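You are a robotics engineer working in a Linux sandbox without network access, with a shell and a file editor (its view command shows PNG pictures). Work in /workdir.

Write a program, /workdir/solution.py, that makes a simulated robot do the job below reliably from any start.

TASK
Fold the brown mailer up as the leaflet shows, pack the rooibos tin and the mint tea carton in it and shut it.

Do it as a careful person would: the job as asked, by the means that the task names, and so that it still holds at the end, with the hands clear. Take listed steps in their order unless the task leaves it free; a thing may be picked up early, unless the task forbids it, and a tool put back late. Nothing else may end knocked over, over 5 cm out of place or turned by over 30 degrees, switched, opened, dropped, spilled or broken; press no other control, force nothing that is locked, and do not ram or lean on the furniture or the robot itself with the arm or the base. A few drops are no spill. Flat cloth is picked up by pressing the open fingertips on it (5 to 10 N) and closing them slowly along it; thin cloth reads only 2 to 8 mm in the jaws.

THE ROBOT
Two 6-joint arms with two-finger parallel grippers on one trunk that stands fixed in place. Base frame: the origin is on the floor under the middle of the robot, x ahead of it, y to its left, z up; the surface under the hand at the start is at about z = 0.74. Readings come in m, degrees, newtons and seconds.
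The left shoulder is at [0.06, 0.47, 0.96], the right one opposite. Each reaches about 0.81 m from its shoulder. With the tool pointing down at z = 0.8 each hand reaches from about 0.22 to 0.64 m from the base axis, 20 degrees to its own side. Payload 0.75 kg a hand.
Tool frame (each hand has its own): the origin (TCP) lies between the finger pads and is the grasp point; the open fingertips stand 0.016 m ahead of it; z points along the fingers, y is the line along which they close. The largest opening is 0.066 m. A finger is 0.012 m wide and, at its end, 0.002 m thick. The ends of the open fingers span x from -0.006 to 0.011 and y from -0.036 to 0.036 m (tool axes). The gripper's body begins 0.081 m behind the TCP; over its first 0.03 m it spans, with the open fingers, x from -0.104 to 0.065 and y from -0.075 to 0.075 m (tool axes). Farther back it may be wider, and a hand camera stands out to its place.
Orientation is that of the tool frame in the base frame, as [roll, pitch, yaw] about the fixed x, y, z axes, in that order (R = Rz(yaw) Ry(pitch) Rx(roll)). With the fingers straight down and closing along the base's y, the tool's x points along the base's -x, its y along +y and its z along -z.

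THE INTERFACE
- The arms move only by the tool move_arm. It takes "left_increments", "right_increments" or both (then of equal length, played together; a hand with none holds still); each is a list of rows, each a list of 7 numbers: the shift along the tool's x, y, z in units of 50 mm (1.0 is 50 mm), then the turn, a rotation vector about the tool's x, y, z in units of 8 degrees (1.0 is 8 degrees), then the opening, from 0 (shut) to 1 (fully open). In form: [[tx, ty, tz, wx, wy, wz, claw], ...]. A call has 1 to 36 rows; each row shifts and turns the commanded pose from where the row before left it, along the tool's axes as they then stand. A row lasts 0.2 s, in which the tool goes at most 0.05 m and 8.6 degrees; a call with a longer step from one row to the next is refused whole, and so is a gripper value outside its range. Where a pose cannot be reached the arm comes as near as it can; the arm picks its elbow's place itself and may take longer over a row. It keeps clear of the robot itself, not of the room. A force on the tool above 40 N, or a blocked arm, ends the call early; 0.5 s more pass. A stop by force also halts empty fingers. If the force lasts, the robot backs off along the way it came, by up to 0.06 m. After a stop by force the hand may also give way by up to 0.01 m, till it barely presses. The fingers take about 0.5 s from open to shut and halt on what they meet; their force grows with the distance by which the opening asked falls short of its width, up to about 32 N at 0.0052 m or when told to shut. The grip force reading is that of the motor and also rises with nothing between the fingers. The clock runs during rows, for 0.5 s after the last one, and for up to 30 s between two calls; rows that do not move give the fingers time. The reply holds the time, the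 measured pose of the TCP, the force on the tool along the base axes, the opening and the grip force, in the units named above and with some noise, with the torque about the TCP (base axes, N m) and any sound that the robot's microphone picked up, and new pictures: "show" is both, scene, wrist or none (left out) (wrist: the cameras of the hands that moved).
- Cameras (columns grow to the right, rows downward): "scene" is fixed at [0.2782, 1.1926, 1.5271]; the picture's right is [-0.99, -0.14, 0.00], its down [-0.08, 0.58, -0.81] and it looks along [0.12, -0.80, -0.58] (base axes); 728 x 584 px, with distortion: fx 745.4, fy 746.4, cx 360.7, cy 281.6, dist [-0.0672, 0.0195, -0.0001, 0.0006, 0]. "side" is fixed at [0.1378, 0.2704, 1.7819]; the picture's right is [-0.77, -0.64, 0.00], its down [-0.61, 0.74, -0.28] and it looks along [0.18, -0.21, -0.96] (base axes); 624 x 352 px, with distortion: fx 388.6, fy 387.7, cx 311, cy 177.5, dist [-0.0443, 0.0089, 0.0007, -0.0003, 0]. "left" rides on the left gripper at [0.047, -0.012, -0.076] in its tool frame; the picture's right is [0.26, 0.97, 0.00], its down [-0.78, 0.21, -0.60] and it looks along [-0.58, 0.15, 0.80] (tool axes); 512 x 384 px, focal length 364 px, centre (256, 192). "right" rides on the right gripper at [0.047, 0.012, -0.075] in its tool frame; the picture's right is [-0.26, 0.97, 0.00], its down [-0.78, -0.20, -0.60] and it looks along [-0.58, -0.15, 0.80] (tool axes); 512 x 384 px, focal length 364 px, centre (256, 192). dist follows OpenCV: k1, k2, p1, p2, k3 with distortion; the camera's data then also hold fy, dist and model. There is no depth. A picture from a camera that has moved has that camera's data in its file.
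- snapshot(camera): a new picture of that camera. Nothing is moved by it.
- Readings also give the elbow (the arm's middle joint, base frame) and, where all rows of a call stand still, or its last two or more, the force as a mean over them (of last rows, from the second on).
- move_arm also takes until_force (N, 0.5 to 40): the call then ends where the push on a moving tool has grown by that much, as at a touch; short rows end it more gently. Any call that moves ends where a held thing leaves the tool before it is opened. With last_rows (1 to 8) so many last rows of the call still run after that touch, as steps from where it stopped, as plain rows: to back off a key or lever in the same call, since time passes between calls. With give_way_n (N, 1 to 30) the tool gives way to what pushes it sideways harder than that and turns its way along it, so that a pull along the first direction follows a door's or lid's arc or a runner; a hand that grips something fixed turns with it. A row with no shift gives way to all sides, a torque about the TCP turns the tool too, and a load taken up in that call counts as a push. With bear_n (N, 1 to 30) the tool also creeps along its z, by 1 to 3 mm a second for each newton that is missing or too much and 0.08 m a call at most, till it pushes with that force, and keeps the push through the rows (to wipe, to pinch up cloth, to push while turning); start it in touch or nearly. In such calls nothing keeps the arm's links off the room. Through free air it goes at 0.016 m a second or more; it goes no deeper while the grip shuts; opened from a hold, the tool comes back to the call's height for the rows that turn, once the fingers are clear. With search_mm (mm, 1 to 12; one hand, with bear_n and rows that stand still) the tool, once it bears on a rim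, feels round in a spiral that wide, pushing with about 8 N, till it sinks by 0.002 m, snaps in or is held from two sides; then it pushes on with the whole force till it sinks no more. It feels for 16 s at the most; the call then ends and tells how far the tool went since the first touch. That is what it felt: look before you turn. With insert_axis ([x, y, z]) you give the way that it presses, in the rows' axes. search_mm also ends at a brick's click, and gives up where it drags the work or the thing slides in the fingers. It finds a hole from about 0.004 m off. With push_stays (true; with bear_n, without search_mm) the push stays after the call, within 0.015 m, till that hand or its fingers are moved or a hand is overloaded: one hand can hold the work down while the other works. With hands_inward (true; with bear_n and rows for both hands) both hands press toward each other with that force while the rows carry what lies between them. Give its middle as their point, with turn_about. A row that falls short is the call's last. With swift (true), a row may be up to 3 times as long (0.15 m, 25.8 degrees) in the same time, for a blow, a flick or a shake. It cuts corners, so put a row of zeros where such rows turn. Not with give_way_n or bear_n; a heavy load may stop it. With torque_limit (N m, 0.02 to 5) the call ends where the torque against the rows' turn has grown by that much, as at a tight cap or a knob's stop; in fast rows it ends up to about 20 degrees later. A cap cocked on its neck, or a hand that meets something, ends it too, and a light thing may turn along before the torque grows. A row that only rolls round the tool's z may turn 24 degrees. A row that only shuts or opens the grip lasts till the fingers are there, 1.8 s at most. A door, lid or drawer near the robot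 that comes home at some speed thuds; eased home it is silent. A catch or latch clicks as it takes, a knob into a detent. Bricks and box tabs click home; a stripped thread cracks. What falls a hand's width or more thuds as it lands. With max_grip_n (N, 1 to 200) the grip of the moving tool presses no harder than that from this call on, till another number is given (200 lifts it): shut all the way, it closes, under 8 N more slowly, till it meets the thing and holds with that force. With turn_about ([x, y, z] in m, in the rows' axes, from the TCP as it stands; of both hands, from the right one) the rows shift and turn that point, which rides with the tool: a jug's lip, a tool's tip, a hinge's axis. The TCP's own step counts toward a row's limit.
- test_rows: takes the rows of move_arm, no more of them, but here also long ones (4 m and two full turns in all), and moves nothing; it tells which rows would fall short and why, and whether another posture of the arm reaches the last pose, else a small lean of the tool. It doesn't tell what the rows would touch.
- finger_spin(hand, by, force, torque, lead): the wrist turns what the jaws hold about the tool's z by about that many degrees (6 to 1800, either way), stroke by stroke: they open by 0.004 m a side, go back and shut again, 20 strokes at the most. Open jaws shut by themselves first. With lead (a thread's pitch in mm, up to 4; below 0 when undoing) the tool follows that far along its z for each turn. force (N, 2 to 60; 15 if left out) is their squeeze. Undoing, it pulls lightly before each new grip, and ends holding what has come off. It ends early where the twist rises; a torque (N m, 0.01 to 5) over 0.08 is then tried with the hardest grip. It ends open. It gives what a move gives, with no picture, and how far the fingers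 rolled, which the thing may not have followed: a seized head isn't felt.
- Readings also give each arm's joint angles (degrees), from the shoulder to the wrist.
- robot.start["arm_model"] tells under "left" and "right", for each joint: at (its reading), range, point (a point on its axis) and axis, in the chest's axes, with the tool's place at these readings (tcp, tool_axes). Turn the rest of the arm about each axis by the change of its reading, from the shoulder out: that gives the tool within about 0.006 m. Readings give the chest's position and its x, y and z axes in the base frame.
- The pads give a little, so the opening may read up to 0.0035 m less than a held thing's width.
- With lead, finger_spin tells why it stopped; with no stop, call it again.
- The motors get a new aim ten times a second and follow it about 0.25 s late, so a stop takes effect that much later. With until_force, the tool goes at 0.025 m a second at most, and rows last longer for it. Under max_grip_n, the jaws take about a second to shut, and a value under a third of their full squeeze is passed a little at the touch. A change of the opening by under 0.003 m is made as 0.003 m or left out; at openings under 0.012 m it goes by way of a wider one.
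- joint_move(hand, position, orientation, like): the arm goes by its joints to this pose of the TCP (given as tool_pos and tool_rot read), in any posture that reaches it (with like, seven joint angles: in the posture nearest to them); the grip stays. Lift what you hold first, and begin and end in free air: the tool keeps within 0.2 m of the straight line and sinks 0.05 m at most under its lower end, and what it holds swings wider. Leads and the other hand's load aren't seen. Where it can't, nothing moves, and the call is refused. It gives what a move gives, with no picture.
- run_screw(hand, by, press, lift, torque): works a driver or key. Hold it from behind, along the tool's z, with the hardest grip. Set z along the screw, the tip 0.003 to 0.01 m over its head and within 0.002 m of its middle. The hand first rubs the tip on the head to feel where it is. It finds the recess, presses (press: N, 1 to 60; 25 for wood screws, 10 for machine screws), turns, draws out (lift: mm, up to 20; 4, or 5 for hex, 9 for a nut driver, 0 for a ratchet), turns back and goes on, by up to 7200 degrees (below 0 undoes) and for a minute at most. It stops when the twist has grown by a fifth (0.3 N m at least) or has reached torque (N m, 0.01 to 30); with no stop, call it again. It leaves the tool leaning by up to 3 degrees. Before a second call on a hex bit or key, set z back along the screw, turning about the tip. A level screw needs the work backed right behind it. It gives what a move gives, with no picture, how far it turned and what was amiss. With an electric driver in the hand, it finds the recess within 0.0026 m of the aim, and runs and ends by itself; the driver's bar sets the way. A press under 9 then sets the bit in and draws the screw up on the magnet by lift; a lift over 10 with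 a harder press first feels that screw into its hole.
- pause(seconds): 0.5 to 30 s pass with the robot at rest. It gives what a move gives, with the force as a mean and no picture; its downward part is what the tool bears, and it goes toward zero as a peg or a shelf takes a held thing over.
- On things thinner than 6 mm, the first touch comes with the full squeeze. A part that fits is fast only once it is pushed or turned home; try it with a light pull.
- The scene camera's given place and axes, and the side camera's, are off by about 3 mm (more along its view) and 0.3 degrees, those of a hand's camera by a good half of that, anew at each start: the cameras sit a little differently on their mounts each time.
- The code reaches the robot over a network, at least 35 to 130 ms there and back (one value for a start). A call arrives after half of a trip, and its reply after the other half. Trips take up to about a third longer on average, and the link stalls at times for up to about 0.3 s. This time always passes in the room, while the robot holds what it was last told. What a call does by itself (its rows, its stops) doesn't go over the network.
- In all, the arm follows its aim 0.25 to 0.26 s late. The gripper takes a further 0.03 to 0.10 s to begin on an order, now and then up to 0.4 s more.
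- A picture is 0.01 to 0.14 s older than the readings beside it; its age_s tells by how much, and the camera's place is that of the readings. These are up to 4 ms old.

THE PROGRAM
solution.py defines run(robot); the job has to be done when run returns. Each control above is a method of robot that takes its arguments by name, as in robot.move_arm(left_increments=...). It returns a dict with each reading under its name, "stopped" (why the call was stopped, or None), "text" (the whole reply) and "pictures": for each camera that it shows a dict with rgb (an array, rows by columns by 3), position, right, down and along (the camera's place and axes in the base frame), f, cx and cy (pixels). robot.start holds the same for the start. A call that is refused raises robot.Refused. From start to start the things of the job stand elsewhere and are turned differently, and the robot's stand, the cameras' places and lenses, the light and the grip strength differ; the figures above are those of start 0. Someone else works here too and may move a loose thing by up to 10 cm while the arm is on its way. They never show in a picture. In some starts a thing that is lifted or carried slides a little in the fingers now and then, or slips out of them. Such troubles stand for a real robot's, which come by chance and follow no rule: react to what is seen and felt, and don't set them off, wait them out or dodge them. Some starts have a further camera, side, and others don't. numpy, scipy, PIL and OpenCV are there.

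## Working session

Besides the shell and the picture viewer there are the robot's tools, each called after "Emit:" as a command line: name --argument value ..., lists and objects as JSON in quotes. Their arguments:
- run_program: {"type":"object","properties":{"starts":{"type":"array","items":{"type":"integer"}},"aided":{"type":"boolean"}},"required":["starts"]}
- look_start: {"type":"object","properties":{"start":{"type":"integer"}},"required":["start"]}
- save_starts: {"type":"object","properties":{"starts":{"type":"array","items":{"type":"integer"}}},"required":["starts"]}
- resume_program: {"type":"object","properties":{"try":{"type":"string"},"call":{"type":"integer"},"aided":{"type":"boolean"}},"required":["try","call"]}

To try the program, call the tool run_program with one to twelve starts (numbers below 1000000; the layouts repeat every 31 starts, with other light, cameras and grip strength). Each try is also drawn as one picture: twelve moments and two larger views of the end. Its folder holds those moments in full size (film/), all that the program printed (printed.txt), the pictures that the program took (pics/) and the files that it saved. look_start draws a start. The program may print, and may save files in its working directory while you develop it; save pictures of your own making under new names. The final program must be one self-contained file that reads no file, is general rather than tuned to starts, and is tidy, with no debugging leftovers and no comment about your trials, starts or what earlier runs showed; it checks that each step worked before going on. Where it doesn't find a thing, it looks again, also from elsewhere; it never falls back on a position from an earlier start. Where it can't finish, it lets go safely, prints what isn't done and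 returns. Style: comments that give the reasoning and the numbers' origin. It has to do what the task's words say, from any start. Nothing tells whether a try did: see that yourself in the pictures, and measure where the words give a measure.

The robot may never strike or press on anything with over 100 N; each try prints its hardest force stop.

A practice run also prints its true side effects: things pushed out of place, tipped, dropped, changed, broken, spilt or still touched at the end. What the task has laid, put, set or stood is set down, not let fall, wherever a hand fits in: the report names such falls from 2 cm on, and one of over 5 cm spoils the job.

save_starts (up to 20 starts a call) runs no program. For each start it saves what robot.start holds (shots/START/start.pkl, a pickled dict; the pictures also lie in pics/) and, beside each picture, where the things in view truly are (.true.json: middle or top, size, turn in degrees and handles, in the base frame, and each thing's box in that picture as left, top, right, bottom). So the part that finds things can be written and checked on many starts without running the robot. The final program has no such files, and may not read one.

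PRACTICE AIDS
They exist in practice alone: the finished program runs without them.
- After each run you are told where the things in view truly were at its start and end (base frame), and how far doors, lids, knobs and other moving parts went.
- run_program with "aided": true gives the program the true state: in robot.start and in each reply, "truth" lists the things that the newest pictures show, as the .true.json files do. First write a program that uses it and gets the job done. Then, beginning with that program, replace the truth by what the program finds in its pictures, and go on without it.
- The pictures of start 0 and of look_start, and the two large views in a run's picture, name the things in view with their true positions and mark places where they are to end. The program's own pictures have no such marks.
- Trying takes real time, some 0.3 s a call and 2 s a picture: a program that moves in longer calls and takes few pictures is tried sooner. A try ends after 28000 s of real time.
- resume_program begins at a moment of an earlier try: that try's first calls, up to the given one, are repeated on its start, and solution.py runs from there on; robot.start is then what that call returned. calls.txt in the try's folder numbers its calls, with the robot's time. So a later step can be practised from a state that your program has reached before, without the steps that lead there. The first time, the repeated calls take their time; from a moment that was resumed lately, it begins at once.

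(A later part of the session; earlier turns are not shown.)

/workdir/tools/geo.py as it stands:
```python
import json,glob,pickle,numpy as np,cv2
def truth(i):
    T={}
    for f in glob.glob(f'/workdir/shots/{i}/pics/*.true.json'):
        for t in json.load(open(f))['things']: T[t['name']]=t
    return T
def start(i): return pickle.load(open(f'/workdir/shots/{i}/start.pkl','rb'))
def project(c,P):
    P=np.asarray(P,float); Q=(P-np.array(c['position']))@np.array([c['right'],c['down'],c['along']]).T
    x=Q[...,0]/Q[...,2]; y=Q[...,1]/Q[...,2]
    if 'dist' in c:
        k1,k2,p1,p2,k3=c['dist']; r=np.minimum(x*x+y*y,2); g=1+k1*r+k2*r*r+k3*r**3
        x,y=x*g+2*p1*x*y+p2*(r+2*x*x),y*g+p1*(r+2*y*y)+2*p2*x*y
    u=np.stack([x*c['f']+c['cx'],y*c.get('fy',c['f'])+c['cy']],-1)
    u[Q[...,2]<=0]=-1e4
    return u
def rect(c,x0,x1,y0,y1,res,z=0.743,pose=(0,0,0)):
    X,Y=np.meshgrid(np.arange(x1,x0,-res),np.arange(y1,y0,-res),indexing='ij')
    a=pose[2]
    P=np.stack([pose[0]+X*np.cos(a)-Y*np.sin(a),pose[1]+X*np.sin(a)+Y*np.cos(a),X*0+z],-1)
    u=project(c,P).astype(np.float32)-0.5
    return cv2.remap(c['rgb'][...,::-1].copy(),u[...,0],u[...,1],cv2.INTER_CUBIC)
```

```bash
cd /workdir; cat dev/ctl.py; cat dev/devrun.py; cat dev/e24.py; cat dev/e25.py
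```

```text
NONE=np.zeros(3); TIP=np.array([.003,0,.0164]); STIFF=np.degrees([2.8,4.6,4.0,1.4,.9,.3])
def lead(chain,q,way):
    """Degrees by which a joint's aim must lead it, going up (+1), down (-1) or standing (0)."""
    _,_,P=chain.fk(q,True); r=np.hypot(*(P[[2,4]]-P[1])[:,:2].T); load=(r[0]*.85+r[1]*1.25)*9.81-6.9
    up=np.array([.17,.75-.15*load,.45,.15,.1,.15]); down=np.array([-.17,-1.58-.25*load,-.48,-.22,-.38,-.12])
    return np.radians((up+down)/2+way*(up-down)/2)
class Arm:
    def __init__(s,name,start,world):
        s.name,s.chain,s.world=name,world.chain[name],world; s.read(start)
        s.cmd=read_pose(start,name); s.q=s.qm.copy(); s.way=np.zeros(6); s.trim=np.zeros(6); s.push=NONE; s.grip=round(s.width/.066,2)
    def read(s,r):
        s.qm=s.chain.ik(read_pose(r,s.name),read_q(r,s.name)); s.width=r[s.name+'_gripper_width']; s.force=np.array(r[s.name+'_contact_force']); s.moment=np.array(r[s.name+'_moment'])
    @property
    def off(s): return s.world.x[s.world.OFF[s.name]]
    @property
    def now(s): return s.chain.fk(s.qm+s.off)
    @property
    def aim(s): return s.chain.fk(s.q+s.off)
    def last(s,rows): return rows[-1] if rows else (s.q,s.grip,s.push)
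    def line(s,targets,grip=None,v=.025,turn=6,after=None,push=None):
        """Rows (joint angles, opening, force to exert) along straight lines through the given true poses."""
        out=list(after or []); q,g,F=s.last(out); g=g if grip is None else grip; A=s.chain.fk(q+s.off); q=q+s.off
        targets=targets if isinstance(targets,list) else [targets]
        for B,G in zip(targets,np.broadcast_to(F if push is None else push,(len(targets),3))):
            d,a=gap(A,B); n=max(1,int(np.ceil(max(d/v,a/turn,np.linalg.norm(G-F)/5)-1e-6)))
            for k in range(n):
                T=between(A,B,(k+1)/n); q=s.chain.ik(T,q)
                if gap(s.chain.fk(q),T)[0]>2e-4 or s.chain.room(q-s.off)<2: raise Failed(f'{s.name} hand cannot reach {T[:3,3].round(3)} {np.degrees(q).round()}')
                out.append((q-s.off,g,F+(G-F)*(k+1)/n))
            A,F=B,G
        return out
    def swing(s,T,grip=None,v=.04,after=None):
        """Rows to a pose, by even turns of the joints; slower toward the end so that the arm does not overrun."""
        out=list(after or []); q0,g,_=s.last(out); g=g if grip is None else grip
        q1=s.chain.posture(T)-s.off
        if gap(s.chain.fk(q1+s.off),T)[0]>2e-4 or s.chain.room(q1)<2: raise Failed(f'{s.name} hand cannot reach {T[:3,3].round(3)} {np.degrees(q1).round()}')
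        F=[s.chain.fk(q0+(q1-q0)*t) for t in np.linspace(0,1,9)]; n=int(np.ceil(8*max(max(d/v,a/7) for d,a in map(gap,F,F[1:]))))
        steps=np.cumsum([.5]+[1]*max(n-1,0)+[.5,.2]); return out+[(q0+(q1-q0)*t/steps[-1],g,NONE) for t in steps]
    def stay(s,n=1,grip=None,after=None):
        out=list(after or []); q,g,F=s.last(out); return out+[(q,g if grip is None else grip,F)]*n
    def poses(s,rows):
        """The poses to command so that the joints, held back by their friction and their load, pass through the rows."""
        out=[]; there=(s.q if s.push.any() else s.qm).copy(); A=s.cmd
        for q,g,F in rows:
            T,J,_=s.chain.fk(q,True); load,more=(J.T@np.r_[f,np.cross(T[:3,:3]@TIP,f)]/STIFF for f in (F,F-s.push))
            move=abs(q-there)>np.radians(.08); way=np.where(move,np.sign(q-there),np.where(abs(more)>np.radians(.08),np.sign(more),s.way))
            s.trim[way!=s.way]=0; s.way=way; there[move]=q[move]
            B=s.chain.fk(q+lead(s.chain,q,s.way)+s.trim+load); d,a=gap(A,B); n=int(np.ceil(max(d/.049,a/7.9,1e-9)))
            out.append([(between(A,B,(k+1)/n),g) for k in range(n)]); A=B; s.q,s.grip,s.push=q,g,F
        return out
class Bot:
    def __init__(s,robot):
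        s.robot=robot; s.r=robot.start; s.n=0; s.log=[]
        if STATE:
            s.__dict__.update(pickle.loads(STATE)); s.W=World({h:Chain(ARM[h]) for h in SIDES}); s.W.__dict__.update(s.w)
            s.arm={h:Arm(h,s.r,s.W) for h in SIDES}
            for h in SIDES: s.arm[h].__dict__.update(s.a[h])
        else:
            s.W=World({h:Chain(robot.start['arm_model'][h]) for h in SIDES}); s.arm={h:Arm(h,s.r,s.W) for h in SIDES}
        s.left,s.right=s.arm['left'],s.arm['right']
    def took(s,r,tag,hands=()):
        s.r=r; s.n+=1
        for a in s.arm.values(): a.read(r)
        B=inv(s.W.box())
        for h in hands:
            a=s.arm[h]; M=B@a.now; C=B@a.aim
            print(f"#{s.n} {tag} {h[0]}",*(M[:3,3]*1e3).round().astype(int),'e',*((M[:3,3]-C[:3,3])*1e3).round().astype(int),'F',*a.force.round().astype(int),f'w{a.width*1e3:.0f}',(r['stopped'] or '')[:60],end='| ')
        odd={k:v for k,v in r.items() if not k.startswith(('left_','right_','chest')) and k not in ('clock','text','pictures','truth','stopped') and 'allow a turn' not in k}
        if odd: print('  ODD',odd)
        if r.get('truth') and r['pictures']: print(angles(r))
        elif hands: print()
        s.log.append(dict(tag=tag,r=r,n=s.n)); s.note()
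    def note(s):
        if not s.log: return
        s.log[-1]['state']=pickle.dumps(dict(w={k:v for k,v in s.W.__dict__.items() if k!='chain'},a={h:{k:v for k,v in a.__dict__.items() if k not in ('chain','world')} for h,a in s.arm.items()},n=s.n,**{k:v for k,v in s.__dict__.items() if k.startswith('m_')}))
    def run(s,left=None,right=None,tag='',**kw):
        plans={h:list(p) for h,p in (('left',left),('right',right)) if p}; n=max(map(len,plans.values()))
        s.check(plans,n,tag)
        P={h:s.arm[h].poses(p+[p[-1]]*(n-len(p))) for h,p in plans.items()}; flat={h:[] for h in P}
        for i in range(n):
            m=max(len(P[h][i]) for h in P)
            for h in P: flat[h]+=P[h][i]+[P[h][i][-1]]*(m-len(P[h][i]))
        n=len(next(iter(flat.values())))
        for i in range(0,n,36):
            args=dict(kw)
            if i+36<n: args.pop('show',None)
            for h in P:
                a=s.arm[h]; args[h+'_increments']=rows=[]
                for B,g in flat[h][i:i+36]: rows.append(row(a.cmd,B,g)); a.cmd=B
            r=s.robot.move_arm(**args); s.took(r,tag,P if i+36>=n or r['stopped'] else ())
            if r['stopped'] or any('out of reach' in k for k in r): raise Failed(f"stopped: {r['stopped']}")
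        return r
    def check(s,plans,n,tag):
        worst={}
        for i in range(n):
            H=[]
            for h,a in s.arm.items():
                q,g,_=plans[h][min(i,len(plans[h])-1)] if h in plans else a.last([]); T=a.chain.fk(q+a.off); H+=[T,g*.066]
                p=apply(T,hand_points(g*.066)); d=np.maximum(p[:,0]-.178,np.maximum(p[:,2]-.833,.783-p[:,2])).min()
                worst[h+' stand']=min(worst.get(h+' stand',1),d); worst[h+' table']=min(worst.get(h+' table',1),p[:len(BULK)*len(_CORNERS),2].min()-TABLE)
            worst['hands']=min(worst.get('hands',1),spacing(*H))
        for k,d in worst.items():
            if d<.008: print(f'   CLOSE {tag}: {k} {d*1e3:.0f}')
            if d<-.002: raise Failed(f'{tag}: {k} would collide {s.W.x[36:39]}')
    def views(s,names=None):
        return [s.W.view(n,p,*((s.arm[n].qm,s.arm[n].width) if n in SIDES else ())) for n,p in s.r['pictures'].items() if names is None or n in names]
    def look(s,names=None,wide=False):
        out=[s.W.look([v],wide) for v in s.views(names)]; print('    look',out,(s.W.x[s.W.BOX]*[1e3,1e3,57.3]).round(1)); s.note(); return out
    def settle(s,hands,tol=.0012,n=3,**kw):
        for _ in range(n):
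            P={}
            for h in hands:
                a=s.arm[h]
                if gap(a.now,a.aim)[0]>tol:
                    e=a.q-a.qm; a.trim+=.7*e*(np.sign(e)==a.way); P[h]=a.stay(1)
            if not P: break
            s.run(**P,tag='settle',**kw)
    def calibrate(s):
        W=s.W; V=s.views()
        for v in V:
            if v.name in SIDES: W.mount_from_fingers(v)
        F=[v for v in V if v.name not in SIDES]; W.find_blank(F)
        for v in F: W.look([v])
        for k,(p,az,deg,yaw) in enumerate(CAL):
            B=W.box(); P={h:s.arm[h].stay(2,after=s.arm[h].swing(B@sided(h,pose(p,tilt(az,deg,yaw))),1)) for h in SIDES}
            s.run(**P,show='wrist',tag='cal'); s.look(wide=k<2)
CAL=[((-.04,.16,.2),0,0,-20),((.02,.17,.13),180,20,-10),((-.04,.14,.09),0,0,10),((.02,.2,.1),-90,20,-20),((-.01,.21,.13),0,0,-75),((.08,.18,.13),0,0,-125)]
def short(n): return ''.join(w[0] for w in n.replace('brown mailer ','').split())
TRUE={'front wall':'front','back wall':'back','lid':'lid','lid flap':'tuck','tuck flap':'tuck'}
for _s,_S in (('left','L'),('right','R')): TRUE.update({f'{_s} front ear':'fear'+_S,f'{_s} back ear':'bear'+_S,f'{_s} lid wing':'wing'+_S,f'{_s} outer wall':'outer'+_S,f'{_s} wall top':'top'+_S,f'{_s} inner wall':'inner'+_S})
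def true_angles(r): return {TRUE.get(t['name'][13:],t['name']):t['now'] for t in r.get('truth',[]) if 'now' in t and t['name'].startswith('brown')}
def angles(r):
    m={t['name']:t for t in r.get('truth',[])}.get('brown mailer')
    return (f"T {m['centre'][0]*1e3:.0f} {m['centre'][1]*1e3:.0f} {m['yaw']+90:.0f}{' TILT%d'%m['tilt'] if m['tilt'] else ''} " if m else 'T ')+' '.join(f"{k}={t:.0f}" for k,t in sorted(true_angles(r).items()) if abs(t)>1.5)
import sys, traceback
def run(robot):
    old=sys.stdout; sys.stdout=open('out.txt','w'); b=None
    try: b=Bot(robot); job(b)
    except Exception as e: print('EXC',repr(e)[:200],[f'{f.name}:{f.lineno}' for f in traceback.extract_tb(e.__traceback__)][1:6])
    finally:
        if b: pickle.dump(b.log,open('log.pkl','wb'))
        sys.stdout.close(); sys.stdout=old
def job(b):
    L,R=Hand(b,'left'),Hand(b,'right'); H=R; rows=None
    for t in np.arange(8,10,.25)+.25:
        k=[np.interp(t,np.arange(len(ROLL)),c) for c in ROLL.T]; rows=H.line(roll_pose(*k),max(k[5],8.4)/1e3 if t!=9.75 else .012,after=rows,v=.008)
    H.run(H.stay(3,after=rows),'roll10'); T=H.aim; print('   ',b.r['right_grasp_force'],H.a.moment)
    for f in (18,22,26,28,30):
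        N=up(T,H.now[2,3]-T[2,3],-.004); H.run(H.stay(2,after=H.line(N,push=-f*Z)),f'down{f}'); print('   ',b.r['right_grasp_force'],H.a.moment)
    H.run(H.line(H.now,push=NONE),'unload')
    H.run(H.line(up(H.aim,.07,0,-.04),after=H.stay(3,.03)),'off',max_grip_n=200)
def job(b):
    L,R=Hand(b,'left'),Hand(b,'right')
    front_wall(L,R); all_ears(L,R); roll(R)
```

```bash
cd /workdir; cat dev/base.py dev/kin.py dev/card.py; cat tools/mk.py tools/o.sh tools/pics.py
```

```text
import numpy as np, cv2, pickle, time
from scipy.spatial.transform import Rotation as Rot
np.set_printoptions(precision=4, suppress=True, linewidth=200)
SIDES=('left','right')
X,Y,Z=np.eye(3)
def pose(p,R=np.eye(3)):
    T=np.eye(4); T[:3,:3]=R; T[:3,3]=p; return T
def unit(v):
    v=np.asarray(v,float); return v/np.linalg.norm(v)
def frame(z,x=None,y=None):
    z=unit(z)
    if x is not None:
        x=unit(np.asarray(x,float)-z*np.dot(x,z)); y=np.cross(z,x)
    else:
        y=unit(np.asarray(y,float)-z*np.dot(y,z)); x=np.cross(y,z)
    return np.array([x,y,z]).T
def rv(axis,deg): return cv2.Rodrigues(unit(axis)*np.radians(deg))[0]
def rotvec(R): return Rot.from_matrix(R).as_rotvec()
DOWN=frame([0,0,-1],x=[-1,0,0])
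def read_pose(r,s): return pose(r[s+'_tool_pos'],Rot.from_euler('xyz',r[s+'_tool_rot'],degrees=True).as_matrix())
def between(A,B,t):
    return pose(A[:3,3]*(1-t)+B[:3,3]*t,A[:3,:3]@cv2.Rodrigues(rotvec(A[:3,:3].T@B[:3,:3])*t)[0])
def gap(A,B):
    return np.linalg.norm(A[:3,3]-B[:3,3]),np.degrees(np.linalg.norm(rotvec(A[:3,:3].T@B[:3,:3])))
def row(A,B,g):
    D=np.linalg.inv(A)@B
    return [*(D[:3,3]/0.05),*(np.degrees(rotvec(D[:3,:3]))/8),float(g)]
def at(p,R,tip): return pose(np.asarray(p,float)-R@np.asarray(tip,float),R)
def mirror(T):
    M=np.diag([1,-1,1.]); return pose(M@T[:3,3],M@T[:3,:3]@M)
def sided(h,T): return T if h=='left' else mirror(T)
def other(h): return 'right' if h=='left' else 'left'
def tilt(az,deg,yaw):
    """Fingers down, turned by yaw, then leant by deg so that they point toward azimuth az."""
    return rv([np.sin(np.radians(az)),-np.cos(np.radians(az)),0],deg)@rv(Z,yaw)@DOWN
def shifted(T,d): return pose(T[:3,3]+d,T[:3,:3])
class Failed(Exception): pass
class Chain:
    J=[0,1,3,4,5,6]
    def __init__(s,m,chest=(0,0,0.96)):
        s.at=np.radians(np.array(m['at'])[s.J]); s.lim=np.radians(np.array(m['range'])[s.J])
        s.pt=np.array(m['point'])[s.J]+chest; s.ax=np.array([unit(m['axis'][j]) for j in s.J])
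        U,_,V=np.linalg.svd(np.array(m['tool_axes']).T)
        s.T0=pose(np.array(m['tcp'])+chest,U@V)
        s.K=np.array([[[0,-a[2],a[1]],[a[2],0,-a[0]],[-a[1],a[0],0]] for a in s.ax]); s.K2=s.K@s.K
    def fk(s,q,full=False):
        d=(q-s.at)[:,None,None]; Rs=np.eye(3)+np.sin(d)*s.K+(1-np.cos(d))*s.K2
        R=np.eye(3); p=np.zeros(3); P=np.empty((6,3)); A=np.empty((6,3))
        for i in range(6):
            P[i]=R@s.pt[i]+p; A[i]=R@s.ax[i]; R=R@Rs[i]; p=P[i]-R@s.pt[i]
        T=pose(p,R)@s.T0
        if not full: return T
        return T,np.vstack([np.cross(A,T[:3,3]-P).T,A.T]),P
    def ik(s,T,q,n=40):
        q=np.array(q,float)
        for _ in range(n):
            C,J,_=s.fk(q,True)
            e=np.r_[T[:3,3]-C[:3,3],rotvec(T[:3,:3]@C[:3,:3].T)]
            if np.abs(e).max()<1e-6: break
            d=J.T@np.linalg.solve(J@J.T+1e-6*np.eye(6),e)
            q+=d*min(1,0.4/np.abs(d).max())
        return q
    def posture(s,T):
        """Joint angles for a pose with the elbow up and the wrist bent down."""
        w=T[:3,3]-.2*T[:3,2]-s.pt[0]; a=-np.arctan2(w[1],w[0]); q=np.array([a,.5,1.4,0,1.2,0])
        q[5]=min(np.radians(np.arange(-180,180,60)),key=lambda r:gap(s.fk(np.r_[q[:5],r]),T)[1])
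        q=s.ik(T,q)
        if q[4]<0: q[3:]=q[3]+np.pi,-q[4],q[5]+np.pi
        return (q+np.pi)%(2*np.pi)-np.pi
    def room(s,q): return np.degrees(np.minimum(q-s.lim[:,0],s.lim[:,1]-q).min())
def read_q(r,h): return np.radians(np.array(r[h+'_joint angles'])[Chain.J])
BULK=np.array([[(-35,-77,-112),(27,77,-70)],[(-35,-25,-215),(25,25,-112)],[(-112,-22,-150),(-35,22,-93)],[(27,-32,-97),(63,32,-72)]])/1e3
def hand_boxes(w):
    finger=np.array([[(-26,5,-70),(24,32,-40)],[(-18,3,-40),(17,22,-10)],[(-10,0,-10),(13,12,16)]])/1e3+[0,w/2,0]
    return np.concatenate([BULK,finger,np.sort(finger*[1,-1,1],1)])
_CORNERS=np.array([p for p in np.ndindex(4,4,4) if sum(v in (0,3) for v in p)>=2])/3
def hand_points(w):
    b=hand_boxes(w); return (b[:,None,0]+_CORNERS*(b[:,1]-b[:,0])[:,None]).reshape(-1,3)
def spacing(A,wa,B,wb):
    """Least distance between two hands."""
    def one(A,wa,B,wb):
        D=np.linalg.inv(B)@A; p=(hand_points(wa)@D[:3,:3].T+D[:3,3])[:,None]; b=hand_boxes(wb)
        return np.maximum(b[:,0]-p,p-b[:,1]).max(2).min()
    return min(one(A,wa,B,wb),one(B,wb,A,wa))
THICK=0.0028
def _arc(cx,cy,r,a0,a1,n=5): return [(cx+r*np.cos(a),cy+r*np.sin(a)) for a in np.radians(np.linspace(a0,a1,n))]
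def _sym(half): return half+[(x,-y) for x,y in half[::-1]]
def make_panels():
    P={}
    P['base']=(None,None,None,_sym([(-56.5,98.3),(56.5,98.3)]))
    P['front']=('base',(-56.5,0),(0,1),_sym(_arc(-119,0,10,0,90)+[(-119,95),(-56.5,95)]))
    P['back']=('base',(56.5,0),(0,-1),_sym([(56.5,95),(119.5,95)]))
    P['lid']=('back',(119.5,0),(0,-1),_sym([(119.5,88),(229.2,88)]))
    P['tuck']=('lid',(229.2,0),(0,-1),_sym([(229.2,83.3)]+_arc(268,65.3,18,90,0)))
    for n,s in (('L',1),('R',-1)):
        m=lambda pts:[(x,s*y) for x,y in pts]
        ear=[(59,95),(59,142.7),(63,146.6),(101,146.6),(115.6,120.5),(117.5,95)]
        P['fear'+n]=('front',(0,95*s),(s,0),m([(-x,y) for x,y in ear]))
        P['bear'+n]=('back',(0,95*s),(s,0),m(ear))
        P['wing'+n]=('lid',(0,87*s),(s,0),m([(121.7,88),(126,101),(137.5,115.7),(152.5,130),(168.7,141.3),(204.5,141.3),(223,88)]))
        P['outer'+n]=('base',(0,98.3*s),(s,0),m([(-57.5,98.3),(-57.5,161.4),(57.5,161.4),(57.5,98.3)]))
        P['top'+n]=('outer'+n,(0,161.4*s),(s,0),m([(-53.3,161.4),(-53.1,168.1),(53.1,168.1),(53.3,161.4)]))
        P['inner'+n]=('top'+n,(0,168.1*s),(s,0),m([(-53.1,168.1),(-51,228.6),(-40,228.6),(-38,231.6),(-21,231.6),(-19,228.6),(19,228.6),(21,231.6),(38,231.6),(40,228.6),(51,228.6),(53.1,168.1)]))
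    return P
PANELS=make_panels()
SLOTS=[[(x*18,s*89.5),(x*41,s*89.5),(x*41,s*93.5),(x*18,s*93.5)] for x in (1,-1) for s in (1,-1)]
# usage: mk.py script[,script..] [try call]  -> solution.py (dev build, optional embedded state for resume)
import sys,pickle,glob
import numpy as np
src=''.join(open(f'/workdir/dev/{f}.py').read()+'\n' for f in ('base','kin','card','sight','ctl','devrun'))
st=None; arm=None
if len(sys.argv)>2:
    R=glob.glob(f'/workdir/runs/{sys.argv[2]}*')[0]
    L=pickle.load(open(R+'/log.pkl','rb')); st=[l for l in L if l.get('n')==int(sys.argv[3])][-1]['state']
    arm=pickle.load(open(f"/workdir/shots/{int(R.split('start')[1].split('_')[0])%31}/start.pkl",'rb'))['arm_model']
open('/workdir/solution.py','w').write(src+f'STATE={st!r}\nARM={arm!r}\n'+''.join(open(f'/workdir/dev/{f}.py').read()+'\n' for f in sys.argv[1].split(',')))
R=$(sh /workdir/tools/last.sh); echo $R; awk '{i=index($0,"| T "); if(i>0){h=substr($0,1,i); n=split(substr($0,i+4),a," "); o=""; p=a[1]" "a[2]" "a[3]; if(p!=pp)o=" T "p; pp=p; for(k=4;k<=n;k++){split(a[k],kv,"="); d=kv[2]-L[kv[1]]; if(d>1.5||d<-1.5||kv[2]==""){o=o" "a[k]; L[kv[1]]=kv[2]}} print h o} else print}' $R/out.txt | cut -c1-${2:-200} | tail -n ${1:-80}
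# usage: pics.py n:cam[,n:cam...] [cols] [zoom]  -> tmp/v.png from the latest run's log (cam l,r,s; s is cropped round the box)
import sys,pickle,glob,cv2,numpy as np
R=sorted(glob.glob('/workdir/runs/*/log.pkl'),key=lambda p:__import__('os').path.getmtime(p))[-1] if len(sys.argv)<5 else glob.glob(f'/workdir/runs/{sys.argv[4]}*/log.pkl')[0]
L={l['n']:l for l in pickle.load(open(R,'rb'))}; ims=[]; cols=int(sys.argv[2]) if len(sys.argv)>2 else 3; z=float(sys.argv[3]) if len(sys.argv)>3 else .8
for it in sys.argv[1].split(','):
    n,c=it.split(':'); l=L[int(n)]; p=l['r']['pictures'][dict(l='left',r='right',s='scene',d='side')[c]]; im=p['rgb'][...,::-1]
    if c in 'sd':
        x=pickle.loads(l['state'])['w']['x']; d=np.array([x[36]+.02,x[37],.8])-p['position']; u=np.array([d@p['right'],d@p['down']])/(d@p['along'])*p['f']+[p['cx'],p['cy']]
        im=cv2.getRectSubPix(np.ascontiguousarray(im),(256,192),(float(u[0]),float(u[1])))
    im=cv2.resize((255*(im/255.)**.75).astype(np.uint8),(int(512*z),int(384*z)),interpolation=cv2.INTER_CUBIC); cv2.putText(im,f"{it} {l['tag']}",(4,14),0,.5,(0,255,255),1); ims.append(im)
ims+=[ims[0]*0]*(-len(ims)%cols); cv2.imwrite('/workdir/tmp/v.png',np.vstack([np.hstack(ims[i:i+cols]) for i in range(0,len(ims),cols)]))
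```

```bash
cd /workdir; cat dev/sight.py; cat tools/env.py; cat tools/clr.py; cat tmp/c1.py
```

```text
from scipy.ndimage import map_coordinates
TABLE=0.74
FLAPS=[n for n in PANELS if n!='base']
def sign(h): return 1 if h=='left' else -1
def nudge(T,x): return T@pose(x[:3],cv2.Rodrigues(np.asarray(x[3:6],float))[0])
def apply(T,P): return np.asarray(P,float)@T[:3,:3].T+T[:3,3]
def inv(T): return pose(-T[:3,:3].T@T[:3,3],T[:3,:3].T)
MOUNT={h:pose([.0471,-.0124*sign(h),-.0752],frame([-.5768,.1528*sign(h),.8025],x=[.256*sign(h),.9667,0])) for h in SIDES}
def lens(pic,Q):
    """Pixels (array indices) of points given in the camera's own frame."""
    z=np.maximum(Q[...,2],1e-3); x=Q[...,0]/z; y=Q[...,1]/z
    if 'dist' in pic:
        k1,k2,p1,p2,k3=pic['dist']; r=np.minimum(x*x+y*y,2); g=1+k1*r+k2*r*r+k3*r**3
        x,y=x*g+2*p1*x*y+p2*(r+2*x*x),y*g+p1*(r+2*y*y)+2*p2*x*y
    return np.stack([x*pic['f']+pic['cx']-.5,y*pic.get('fy',pic['f'])+pic['cy']-.5],-1)
def sample(img,u): return map_coordinates(img,[u[...,1],u[...,0]],order=1,cval=np.nan)
def fold(angles):
    """Pose of every panel (flat card coordinates in m, z = 0 mid-card) in the box frame."""
    T={'base':pose([0,0,THICK/2],np.eye(3))}
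    for n,a in zip(FLAPS,angles):
        parent,p,ax,_=PANELS[n]; p=np.array([*p,0])/1e3; R=cv2.Rodrigues(np.array([*ax,0.])*a)[0]
        T[n]=T[parent]@pose(p-R@p,R)
    return T
def chain_of(n): return [] if n=='base' else [n]+chain_of(PANELS[n][0])
OUTLINE={n:np.c_[np.array(v[3],float)/1e3,np.zeros(len(v[3]))] for n,v in PANELS.items()}
def _edges():
    rows=[]
    inside=lambda n,q:cv2.pointPolygonTest(np.float32(PANELS[n][3]),(float(q[0]),float(q[1])),False)>=0
    for k,n in enumerate(PANELS):
        for hole,poly in [(False,PANELS[n][3])]+([(True,s) for s in SLOTS] if n=='base' else []):
            p=np.array(poly,float); turn=np.sign(cv2.contourArea(np.float32(p),True))*(-1 if hole else 1)
            for a,c in zip(p,np.roll(p,-1,0)):
                L=np.linalg.norm(c-a)
                if L<3.5: continue
                t=(c-a)/L; out=np.array([t[1],-t[0]])*turn; m=max(1,int(L/4))
                for u in (np.arange(m)+.5)/m:
                    q=a+u*(c-a); nb=[o for o in PANELS if o!=n and inside(o,q+.7*out)]
                    crease=-1 if not nb else FLAPS.index(n if PANELS[n][0]==nb[0] else nb[0]) if (PANELS[n][0]==nb[0] or PANELS[nb[0]][0]==n) else -2
                    if crease>-2: rows.append((k,crease,*q/1e3,0,*t,0,*out,0))
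    return np.array(rows)
EDGES=_edges()
MOVES=np.array([[f in chain_of(n) for f in FLAPS] for n in PANELS])
def _halfplanes(n):
    p=cv2.convexHull(np.float32(PANELS[n][3]))[:,0].astype(float)/1e3; t=np.roll(p,-1,0)-p; N=np.c_[t[:,1],-t[:,0]]/np.linalg.norm(t,axis=1)[:,None]
    return N,(N*p).sum(1)
SIDES_OF={n:_halfplanes(n) for n in PANELS}
def first_hit(T,eye,P,skip=None,margin=0.):
    """For rays from eye through P: the nearest panel's index (-1: none) and how far along (1 = at P)."""
    best=np.full(len(P),np.inf); which=np.full(len(P),-1)
    for k,n in enumerate(PANELS):
        I=inv(T[n]); e=apply(I,eye); d=apply(I,P)-e; N,c=SIDES_OF[n]
        t=(np.sign(e[2])*THICK/2-e[2])/np.where(abs(d[:,2])<1e-9,1e-9,d[:,2])
        ok=(t>0)&(t<best)&(((e[:2]+t[:,None]*d[:,:2])@N.T-c).max(1)<margin)
        if skip is not None: ok&=skip!=k
        best[ok]=t[ok]; which[ok]=k
    return which,best
FINGER=np.array([[(-1.7,33,16.4),(7.8,33,16.4)],[(-1.7,33,16.4),(-18.2,37.5,-30)],[(7.8,36.3,16.4),(17.4,55.6,-30)]])/1e3
class View:
    """One picture, with the joint angles it was taken at and its colours made ready."""
    def __init__(s,name,pic,q=None,width=None):
        s.name,s.pic,s.q,s.width=name,pic,q,width
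        L=np.log(cv2.GaussianBlur(pic['rgb'].astype(np.float32),(0,0),0.7)+4)
        s.light=L[...,1]; s.red=L[...,0]-L[...,1]; s.blue=L[...,2]-L[...,1]
        s.soft=cv2.GaussianBlur(np.dstack([s.red,s.blue]),(0,0),1.0)
    def balance(s,table):
        """Labels: +1 card, -1 table, 0 anything else."""
        r,b=s.soft[...,0]-table[0],s.soft[...,1]-table[1]
        s.card=(r>.19)&(r<.6)&(b<-.08)&(b>-.6)&(s.light>np.log(30))
        s.green=(abs(r)<.085)&(abs(b)<.07)&(s.light>np.log(40))
        s.label=s.card.astype(np.float32)-s.green
    def table_tint(s):
        m=(s.soft[...,0]<-.02)&(s.soft[...,0]>-.32)&(s.soft[...,0]+s.soft[...,1]<-.18)&(s.soft[...,0]+s.soft[...,1]>-.4)&(s.light>np.log(70))
        return np.median(s.soft[m],0) if m.mean()>.03 else None
class World:
    CAM={'left':slice(6,12),'right':slice(18,24),'scene':slice(24,30),'side':slice(30,36)}
    OFF={'left':slice(0,6),'right':slice(12,18)}
    BOX=slice(36,39); HINGE=slice(39,55); N=55
    def __init__(s,chains):
        s.chain=chains; s.x=np.zeros(s.N); s.tint={}
        arm=list(np.radians([1.5,1.5,1.5,3,3,3]))+[.0012,.0012,.002]+[.003]*3; fixed=[.003,.003,.006]+[.006]*3
        s.P=np.diag(np.array(arm*2+fixed*2+[.1,.1,.5]+[1e-4]*16)**2)
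    def box(s,x=None):
        x=(s.x if x is None else x)[s.BOX]; return pose([x[0],x[1],TABLE],rv([0,0,1],np.degrees(x[2])))
    def panels(s,x=None):
        x=s.x if x is None else x; B=s.box(x); return {n:B@T for n,T in fold(x[s.HINGE]).items()}
    def angle(s,n): return np.degrees(s.x[s.HINGE][FLAPS.index(n)])
    def reset(s,i,sigma,value=None):
        if value is not None: s.x[i]=value
        s.P[i,:]=0; s.P[:,i]=0; s.P[i,i]=sigma**2
    def expect(s,sigma=10,**deg):
        for n,a in deg.items(): s.reset(39+FLAPS.index(n),np.radians(sigma),None if a is None else np.radians(a))
    def loosen(s,m=.005,deg=2):
        i=np.arange(36,39); s.P[i,i]+=np.array([m,m,np.radians(deg)])**2
    def view(s,name,pic,q=None,width=None):
        v=View(name,pic,q,width)
        if name not in s.tint:
            t=v.table_tint()
            if t is not None: s.tint[name]=t
        v.balance(s.tint.get(name,(-.14,-.12))); return v
    def camera(s,v,x=None):
        x=s.x if x is None else x
        if v.name in SIDES: T=s.chain[v.name].fk(v.q+x[s.OFF[v.name]])@MOUNT[v.name]
        else: T=pose(v.pic['position'],frame(v.pic['along'],x=v.pic['right']))
        return nudge(T,x[s.CAM[v.name]])
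    def hand_mask(s,v,scale=1,grow=8):
        """Where the camera's own fingers are in its picture."""
        H,W=v.light.shape; m=np.zeros((H//scale,W//scale),np.uint8)
        if v.name in SIDES:
            I=inv(nudge(MOUNT[v.name],s.x[s.CAM[v.name]])); p=np.vstack([FINGER.reshape(-1,3),[[.023,.038,-.055],[-.027,.04,-.055],[.023,.066,-.055]]])
            for k in (1,-1):
                u=lens(v.pic,apply(I,(p-[0,.033-v.width/2,0])*[1,k,1])); u=cv2.convexHull(np.int32(u/scale))
                cv2.fillPoly(m,[u],1); cv2.polylines(m,[u],True,1,max(1,2*grow//scale))
        return m>0
    def silhouette(s,v,x,scale):
        H,W=v.light.shape; m=np.zeros((H//scale,W//scale),np.uint8); I=inv(s.camera(v,x))
        for n,T in s.panels(x).items():
            Q=apply(I@T,OUTLINE[n])
            if Q[:,2].max()>.02:
                Q[:,2]=np.maximum(Q[:,2],.02); cv2.fillPoly(m,[np.int32(((lens(v.pic,Q)+.5)/scale-.5)*8)],1,8,3)
        return m
    def coarse(s,views,rounds=8,n=100,scale=4):
        """Cross-entropy search within the present uncertainty for the best cover of the card-coloured pixels."""
        labels=[cv2.resize(v.label,None,fx=1/scale,fy=1/scale,interpolation=cv2.INTER_AREA)*~s.hand_mask(v,scale) for v in views]
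        L=np.linalg.cholesky(s.P+1e-14*np.eye(s.N)); rng=np.random.default_rng(0)
        J=np.vstack([s.jacobian(v,s.x,*s.edges(v,s.x,False)[:4]) for v in views])@L
        _,sv,V=np.linalg.svd(J/np.sqrt(max(len(J),1)),full_matrices=False); V=V[sv>1.5]
        if not len(V): return s.x.copy()
        A=L@V.T; score=lambda y:sum((s.silhouette(v,s.x+A@y,scale)*l).sum() for v,l in zip(views,labels))-8*y@y
        mean=np.zeros(len(V)); C=np.eye(len(V))*1.5; best=(score(mean),mean)
        for _ in range(rounds):
            Y=rng.multivariate_normal(mean,C,n); f=np.array([score(y) for y in Y]); top=Y[np.argsort(-f)[:n//8]]
            if f.max()>best[0]: best=(f.max(),top[0])
            C=.35*C+.65*(top-top.mean(0)).T@(top-top.mean(0))/len(top)+.3*np.outer(top.mean(0)-mean,top.mean(0)-mean); mean=top.mean(0)
        return s.x+A@(mean if score(mean)>best[0] else best[1])
    def edges(s,v,x,hide=True):
        """The card's edges that the view should show: points, panel, pixel and outward normal in the picture."""
        C=s.camera(v,x); I=inv(C); T=s.panels(x); eye=C[:3,3]; M=np.array(list(T.values()))
        k=EDGES[:,0].astype(int); crease=EDGES[:,1].astype(int); R=M[k,:3,:3]
        P,t,o=(np.einsum('nij,nj->ni',R,EDGES[:,i:i+3]) for i in (2,5,8)); P+=M[k,:3,3]
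        ray=eye-P; ray/=np.linalg.norm(ray,axis=1)[:,None]; facing=(R[:,:,2]*ray).sum(1); P+=R[:,:,2]*(np.sign(facing)*THICK/2)[:,None]
        Q=apply(I,P); u=lens(v.pic,Q); H,W=v.light.shape
        ok=(Q[:,2]>.03)&(u>4).all(1)&(u<[W-5,H-5]).all(1)&(abs(facing)>.17)&((crease<0)|(abs(x[s.HINGE][crease])>.6))
        ok[ok]&=~s.hand_mask(v)[u[ok,1].astype(int),u[ok,0].astype(int)]
        if hide: ok[ok]&=first_hit(T,eye,P[ok],k[ok],-.0005)[1]>1-.004/Q[ok,2]
        P,k,u,t,o=P[ok],k[ok],u[ok],t[ok],o[ok]
        dt=lens(v.pic,apply(I,P+t*1e-4))-u; n=np.c_[dt[:,1],-dt[:,0]]/(np.linalg.norm(dt,axis=1)[:,None]+1e-12)
        n*=np.sign(((lens(v.pic,apply(I,P+o*1e-4))-u)*n).sum(1))[:,None]
        return P,k,u,n,crease[ok]
    def jacobian(s,v,x,P,k,u,n):
        """How far each edge point moves along its normal (pixels) for a change of each unknown."""
        C=s.camera(v,x); Q=apply(inv(C),P); J=np.zeros((len(P),s.N))
        g=np.stack([((lens(v.pic,Q+e*1e-6)-u)*n).sum(1)/1e-6 for e in np.eye(3)],1)@C[:3,:3].T
        turn=lambda axis,point:(np.cross(axis,P-point)*g).sum(1)
        J[:,s.CAM[v.name]]=-np.c_[g@C[:3,:3],np.stack([turn(a,C[:3,3]) for a in C[:3,:3].T],1)]
        if v.name in SIDES:
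            _,A,O=s.chain[v.name].fk(v.q+x[s.OFF[v.name]],True); J[:,s.OFF[v.name]]=-np.stack([turn(a,o) for a,o in zip(A[3:].T,O)],1)
        J[:,s.BOX]=np.c_[g[:,:2],turn([0,0,1],s.box(x)[:3,3])]; T=s.panels(x)
        for i,f in enumerate(FLAPS):
            _,p,ax,_=PANELS[f]; J[:,39+i]=turn(T[f][:3,:3]@[*ax,0],apply(T[f],[p[0]/1e3,p[1]/1e3,0]))*MOVES[k,i]
        return J
    def search(s,v,u,n,reach):
        """Offset along each normal to the place where an even card face ends, and whether one was found."""
        d=np.arange(-reach-4,reach+2.1,.5); q=u[:,None]+d[None,:,None]*n[:,None]; t=np.c_[n[:,1],-n[:,0]][:,None]
        line=lambda img:(sample(img,q-1.5*t)+sample(img,q)+sample(img,q+1.5*t))/3
        L,R,card=line(v.light),line(v.red),line(v.card.astype(np.float32)); i=np.arange(8,len(d)-4); d=d[i]
        g=(abs(L[:,i-2]-L[:,i+2])+2*np.maximum(R[:,i-2]-R[:,i+2],0))*card[:,i-6]*np.exp(-(abs(L[:,i-8]-L[:,i-4])/.12)**2)
        step=np.nan_to_num(np.hypot(L[:,i-1]-L[:,i+1],R[:,i-1]-R[:,i+1])); g=np.nan_to_num(g)
        peak=np.zeros_like(g,bool); peak[:,1:-1]=(step[:,1:-1]>=step[:,:-2])&(step[:,1:-1]>step[:,2:])
        j=(np.minimum(g,.4)*peak*np.exp(-.5*(d/reach)**2)).argmax(1); r=np.arange(len(j)); ok=peak[r,j]&(g[r,j]>.09); j=np.clip(j,1,len(d)-2)
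        a,b,c=step[r,j-1],step[r,j],step[r,j+1]
        return d[j]+.25*np.clip((a-c)/(a-2*b+c-1e-9),-2,2),ok
    def update(s,views,x=None,reaches=(12,7,4,3)):
        """Iterated Kalman update from the edges. Each picture gets its own small pose error, so none is trusted too far."""
        x=(s.x if x is None else x).copy(); m=len(views); N=s.N+6*m; z=np.r_[x,np.zeros(6*m)]; z0=np.r_[s.x,np.zeros(6*m)]
        I0=np.zeros((N,N)); I0[:s.N,:s.N]=np.linalg.inv(s.P); I0[s.N:,s.N:]=np.diag(np.tile([.0004]*3+[.0012]*3,m)**-2.)
        for reach in reaches:
            Js,es,info=[],[],[]
            for i,v in enumerate(views):
                P,k,u,n,_=s.edges(v,z[:s.N]); J=np.zeros((len(P),N)); J[:,:s.N]=s.jacobian(v,z[:s.N],P,k,u,n); J[:,s.N+6*i:s.N+6*i+6]=J[:,s.CAM[v.name]]
                own=J[:,s.N:]@z[s.N:]; e,ok=s.search(v,u+n*own[:,None],n,reach); Js.append(J[ok]); es.append(e[ok]); info.append((k,ok))
            J,e=np.vstack(Js),np.concatenate(es); dz=np.zeros(N); tol=reach/3.5
            for _ in range(10):
                w=1/(1+((e-J@dz)/tol)**2)**2/max(tol,1.2)**2; A=I0+J.T@(J*w[:,None]); dz=np.linalg.solve(A,J.T@(w*e)-I0@(z-z0))
            z+=dz
        good=abs(e-J@dz)<1.3; k=np.concatenate([k for k,_ in info]); hit=np.concatenate([k[ok] for k,ok in info])[good]
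        s.seen={n:((hit==i).sum(),(k==i).sum()) for i,n in enumerate(PANELS)}
        return z[:s.N],np.linalg.inv(A)[:s.N,:s.N],len(hit),len(k)
    def look(s,views,wide=False):
        fits=[s.update(views)]
        if wide or fits[0][2]<.7*fits[0][3]: fits.append(s.update(views,s.coarse(views)))
        x,P,good,total=max(fits,key=lambda f:f[2])
        if good>=max(20,.4*total): s.x,s.P=x,P
        return good,total
    def mount_from_fingers(s,v):
        """The open fingers' edges are fixed to the tool, so they show how the camera sits on it."""
        S=np.concatenate([FINGER+[0,v.width/2-.033,0],(FINGER+[0,v.width/2-.033,0])*[1,-1,1]]); i=s.CAM[v.name]; grey=np.exp(v.light)
        P=(S[:,None,0]+np.linspace(.15,.8,8)[None,:,None]*(S[:,None,1]-S[:,None,0])).reshape(-1,3); t=np.repeat(S[:,1]-S[:,0],8,0)
        mid=np.repeat([[.001,.041,-.005],[.001,-.041,-.005]],24,0)
        pix=lambda m,P:lens(v.pic,apply(inv(nudge(MOUNT[v.name],m)),P))
        m=s.x[i].copy()
        for reach in (14,5):
            u=pix(m,P); dt=pix(m,P+t*1e-3)-u; n=np.c_[dt[:,1],-dt[:,0]]/np.linalg.norm(dt,axis=1)[:,None]; n*=np.sign(((u-pix(m,mid))*n).sum(1))[:,None]
            d=np.arange(-reach,reach,.25); q=u[:,None]+d[None,:,None]*n[:,None]
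            g=np.nan_to_num(sample(grey,q+.7*n[:,None])-sample(grey,q-.7*n[:,None]))*(sample(grey,q-3*n[:,None])<90); ok=g.max(1)>8; e=d[g.argmax(1)][ok]
            J=np.zeros((ok.sum(),s.N)); J[:,i]=np.stack([((pix(m+1e-6*a,P)-u)*n).sum(1)/1e-6 for a in np.eye(6)],1)[ok]
            e=e+J[:,i]@(m-s.x[i]); w=np.ones(len(e))
            for _ in range(6):
                C=np.linalg.inv(np.linalg.inv(s.P)+J.T@(J*w[:,None])/2**2); dx=C@(J.T@(w*e))/2**2; w=1/(1+((e-J@dx)/1.5)**2)**2
            m=s.x[i]+dx[i]
        s.x,s.P=s.x+dx,C
    def plan_view(s,v,z,res):
        X,Y=np.meshgrid(np.arange(-.15,.95,res),np.arange(-.75,.75,res),indexing='ij'); Q=apply(inv(s.camera(v)),np.stack([X,Y,X*0+z],-1))
        u=lens(v.pic,Q).astype(np.float32); u[Q[...,2]<.03]=-9
        return cv2.remap(v.label*~s.hand_mask(v),u[...,0],u[...,1],cv2.INTER_LINEAR)
    def find_blank(s,views,res=.005):
        """Search the whole table for the flat blank; returns the share of its area that fits."""
        L=sum(s.plan_view(v,TABLE+THICK,res) for v in views).clip(-1,1).astype(np.float32); best=(-1,)
        for yaw in np.arange(-75,76,3):
            m=np.zeros((131,131),np.uint8)
            for p in OUTLINE.values(): cv2.fillPoly(m,[np.int32((p@rv([0,0,1],yaw).T/res+65)[:,1::-1]*8)],1,8,3)
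            t=2.*m-cv2.dilate(m,np.ones((13,13),np.uint8)); _,f,_,(j,i)=cv2.minMaxLoc(cv2.matchTemplate(L,np.float32(t),cv2.TM_CCORR))
            best=max(best,(f/abs(t).sum(),-.15+(i+65)*res,-.75+(j+65)*res,np.radians(yaw)))
        for i,a,sg in zip(range(36,39),best[1:],(.015,.015,.06)): s.reset(i,sg,a)
        return best[0]
import sys; sys.path.insert(0,'/workdir/tools')
STATE=None
for f in ('base','kin','card','sight','ctl','devrun'): exec(open(f'/workdir/dev/{f}.py').read())
from geo import project,rect,truth,start; from mont import mont; from plot import plot
import glob
def load(run): return pickle.load(open(glob.glob(f'/workdir/runs/{run}*')[0]+'/log.pkl','rb'))
def views_of(W,r,names=None):
    return [W.view(n,p,*((W.chain[n].ik(read_pose(r,n),read_q(r,n)),r[n+'_gripper_width']) if n in SIDES else ())) for n,p in r['pictures'].items() if names is None or n in names]
def overlay(W,v,zoom=1.5,x=None,gamma=.8):
    im=cv2.resize((255*(v.pic['rgb'][...,::-1]/255.)**gamma).astype(np.uint8),None,fx=zoom,fy=zoom,interpolation=cv2.INTER_CUBIC)
    P,k,u,n,c=W.edges(v,W.x if x is None else x); e,ok=W.search(v,u,n,3)
    for p,g in zip(u,ok&(abs(e)<1.3)): cv2.circle(im,tuple(np.int32(((p+.5)*zoom-.5)*8)),8,(0,255,0) if g else (0,0,255),-1,cv2.LINE_AA,3)
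    return im
def world_at(l,st):
    W=World({h:Chain(start(st%31)['arm_model'][h]) for h in SIDES}); W.__dict__.update(pickle.loads(l['state'])['w']); return W
def true_state(r,prev=None):
    """box pose (x,y,yaw rad) fitted to all pivots and middles, and hinge angles"""
    from scipy.optimize import least_squares
    A=dict(prev or {}); A.update(true_angles(r)); t={x['name']:x for x in r['truth']}; S=fold(np.radians([A.get(f,0) for f in FLAPS])); P=[];Q=[]
    for x in r['truth']:
        n=TRUE.get(x['name'][13:])
        if n and 'pivot' in x and PANELS[n][0]=='base': P.append([PANELS[n][1][0]/1e3,PANELS[n][1][1]/1e3]); Q.append(x['pivot'][:2])
        if n and n.startswith('inner') : P.append(apply(S[n],[0,.199*(1 if n[-1]=='L' else -1),0])[:2]); Q.append(x['centre'][:2])
    m=t.get('brown mailer')
    if m is None: return None,A
    P.append([0,0]); Q.append(m['centre'][:2]); P,Q=np.array(P),np.array(Q)
    f=lambda x:np.r_[(P@rv(Z,np.degrees(x[2]))[:2,:2].T+x[:2]-Q).ravel(),.06*(x[2]-np.radians(m['yaw']+90))]
    return least_squares(f,[*m['centre'][:2],np.radians(m['yaw']+90)]).x,A
# exec after env.py: clearance of a hand (box frame poses) against card, table, stand, other hand; simple renderer
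from scipy.spatial import ConvexHull
def _bx(x,y,z): return np.array([(a,b,c) for a in x for b in y for c in z],float)
def hand_parts(w):
    w=w*500; P={}
    for n,k in (('f+',1),('f-',-1)):
        P[n]=np.vstack([_bx((-1.7,7.8),(w,w+3.3),(16.4,)),_bx((-18.2,17.4),(w+4.5,w+22.6),(-30,)),_bx((-26,24),(w+5,w+32),(-55,-70))])*[1,k,1]
    P['rail']=_bx((-35,27),(-77,77),(-112,-70)); P['motor']=_bx((-35,25),(-25,25),(-215,-112)); P['dummy']=_bx((-112,-35),(-22,22),(-150,-93)); P['cam']=_bx((27,63),(-32,32),(-97,-72))
    return {n:p/1e3 for n,p in P.items()}
_HC={}
def hand_geo(w):
    k=round(w*1e3)
    if k not in _HC:
        G={}
        for n,p in hand_parts(k/1e3).items():
            H=ConvexHull(p); E={tuple(sorted((s[i],s[i-1]))) for s in H.simplices for i in range(3)}
            pts=np.vstack([np.linspace(p[a],p[b],int(np.linalg.norm(p[a]-p[b])/(.003 if n[0]=='f' else .008))+2) for a,b in E])
            G[n]=(p,np.unique(H.equations.round(6),axis=0),pts,H)
        _HC[k]=G
    return _HC[k]
_PP={n:np.vstack([np.linspace(a,b,int(np.linalg.norm(a-b)/.002)+2) for a,b in zip(p,np.roll(p,-1,0))]) for n,p in OUTLINE.items()}
def state(**deg):
    d=dict(deg)
    for k in list(d):
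        if k not in FLAPS:
            for s in 'LR': d.setdefault(k+s,d[k])
    return fold(np.radians([d.get(n,0) for n in FLAPS]))
CH={h:Chain(start(23)['arm_model'][h]) for h in SIDES}
def clear(h,T,w,S,B,oth=None):
    """dict (part,thing)->mm"""
    G=hand_geo(w); out={}; I=inv(T)
    for n,(p,eq,pts,_) in G.items():
        Q=apply(T,pts); out[n,'table']=Q[:,2].min(); A=apply(B,Q)
        out[n,'stand']=np.maximum(A[:,0]-.178,np.maximum(A[:,2]-.833,.783-A[:,2])).min()
        for m,M in S.items():
            q=apply(inv(M),Q); N,c=SIDES_OF[m]; d1=np.hypot(np.maximum((q[:,:2]@N.T-c).max(1),0),np.maximum(abs(q[:,2])-THICK/2,0)).min()
            e=apply(I@M,_PP[m]); d2=(e@eq[:,:3].T+eq[:,3]).max(1).min()-THICK/2
            ins=(q[:,:2]@N.T-c).max(1)<0
            if d1<.002 and ins.any() and q[ins,2].min()<0<q[ins,2].max(): d1=-min(-q[ins,2].min(),q[ins,2].max())-THICK/2
            out[n,m]=min(d1,d2) if d2<.002 else d1
        if oth is not None:
            J=inv(oth[0]); q=apply(J,Q); out[n,'other']=min((q@e2[:,:3].T+e2[:,3]).max(1).min() for _,e2,_,_ in hand_geo(oth[1]).values())
    return {k:v*1e3 for k,v in out.items()}
def reach(h,T,B):
    q=CH[h].posture(B@T); ok=gap(CH[h].fk(q),B@T)[0]<1e-4
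    return (CH[h].room(q) if ok else -99),np.degrees(q).round()
def report(h,T,w,S,B,oth=None,n=5,tag=''):
    c=clear(h,T,w,S,B,oth); r,q=reach(h,T,B)
    print(tag,f'room {r:.0f} q',q.astype(int),' '.join(f'{a}/{m}:{v:.0f}' for (a,m),v in sorted(c.items(),key=lambda t:t[1])[:n]))
def render(S,hands,az=-150,el=30,size=420,span=.5,centre=(0,0,.07),B=None):
    f=-np.array([np.cos(np.radians(el))*np.cos(np.radians(az)),np.cos(np.radians(el))*np.sin(np.radians(az)),np.sin(np.radians(el))]); r=unit(np.cross(f,Z)); d=np.cross(f,r)
    im=np.full((size,size,3),(150,180,150),np.uint8); zb=np.full((size,size),9.); yy,xx=np.mgrid[:size,:size]
    def poly(P,col,edge=True):
        Q=(P-centre)@np.array([r,d,f]).T; u=Q[:,:2]/span*size+size/2; n=np.cross(Q[1]-Q[0],Q[-1]-Q[0]) if len(P)==3 else np.linalg.svd(Q-Q.mean(0))[2][2]; n=unit(n)
        if abs(n[2])<1e-3: return
        m=np.zeros((size,size),np.uint8); cv2.fillPoly(m,[np.int32(u*8)],1,8,3)
        if edge: cv2.polylines(m,[np.int32(u*8)],True,2,1,8,3)
        z=Q[0,2]-(n[0]*((xx-size/2)*span/size-Q[0,0])+n[1]*((yy-size/2)*span/size-Q[0,1]))/n[2]; z=z.clip(Q[:,2].min(),Q[:,2].max()); k=(m>0)&(z<zb+1e-4)
        im[k]=np.array(col)*(.45+.55*abs(n@unit([.4,-.5,-.75]))); im[k&(m==2)]=(20,30,50); zb[k]=z[k]
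    for n,M in S.items(): poly(apply(M,OUTLINE[n]),(110,170,230))
    if B is not None: poly(apply(inv(B),np.array([(.178,-.5,.833),(.178,.5,.833),(0,.5,.833),(0,-.5,.833)])),(90,90,90))
    for (T,w),col in zip(hands,((230,140,120),(120,140,240),(120,240,140))):
        for p,_,_,H in hand_geo(w).values():
            for s in H.simplices: poly(apply(T,p[s]),col,False)
    return im
def sheet(ims,path='/workdir/tmp/v.png',cols=3):
    ims=list(ims)+[ims[0]*0]*(-len(ims)%cols); cv2.imwrite(path,np.vstack([np.hstack(ims[i:i+cols]) for i in range(0,len(ims),cols)]))
exec(open('/workdir/tools/env.py').read()); exec(open('/workdir/tools/clr.py').read()); exec(open('/workdir/dev/steps.py').read())
B=pose([.41,0,TABLE]); ims=[]; Hd=mirror(ROLL_HOLD)
for i,k in enumerate(list(ROLL)+[ROLL[-1]]):
    T=roll_pose(*k); w=k[5]/1e3; S=state(front=83,back=82,fearL=90,bearL=90,fearR=90,bearR=90,outerR=90,topR=90,innerR=90,outerL=k[0],topL=k[1]/3,innerL=k[1]*2/3)
    if i==11: T=up(T,-.016)
    report('left',T,w,S,B,(Hd,0),tag=f'{k[:2]} {(apply(T,TIP)*1e3).round()}',n=6)
    if i in(3,5,8): ims.append(render(S,[(T,w),(Hd,0)],az=180,el=8,centre=(0,.09,.1),size=380,span=.45))
    if i in(5,8,11): ims.append(render(S,[(T,w),(Hd,0)],az=90,el=3,centre=(-.03,.09,.1),size=380,span=.35))
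S=state(front=83,back=82,fear=90,bear=90,outerR=90,topR=90,innerR=90,outerL=90,topL=45,innerL=45)
report('right',Hd,0,S,B,n=8)
sheet(ims,cols=3)
```

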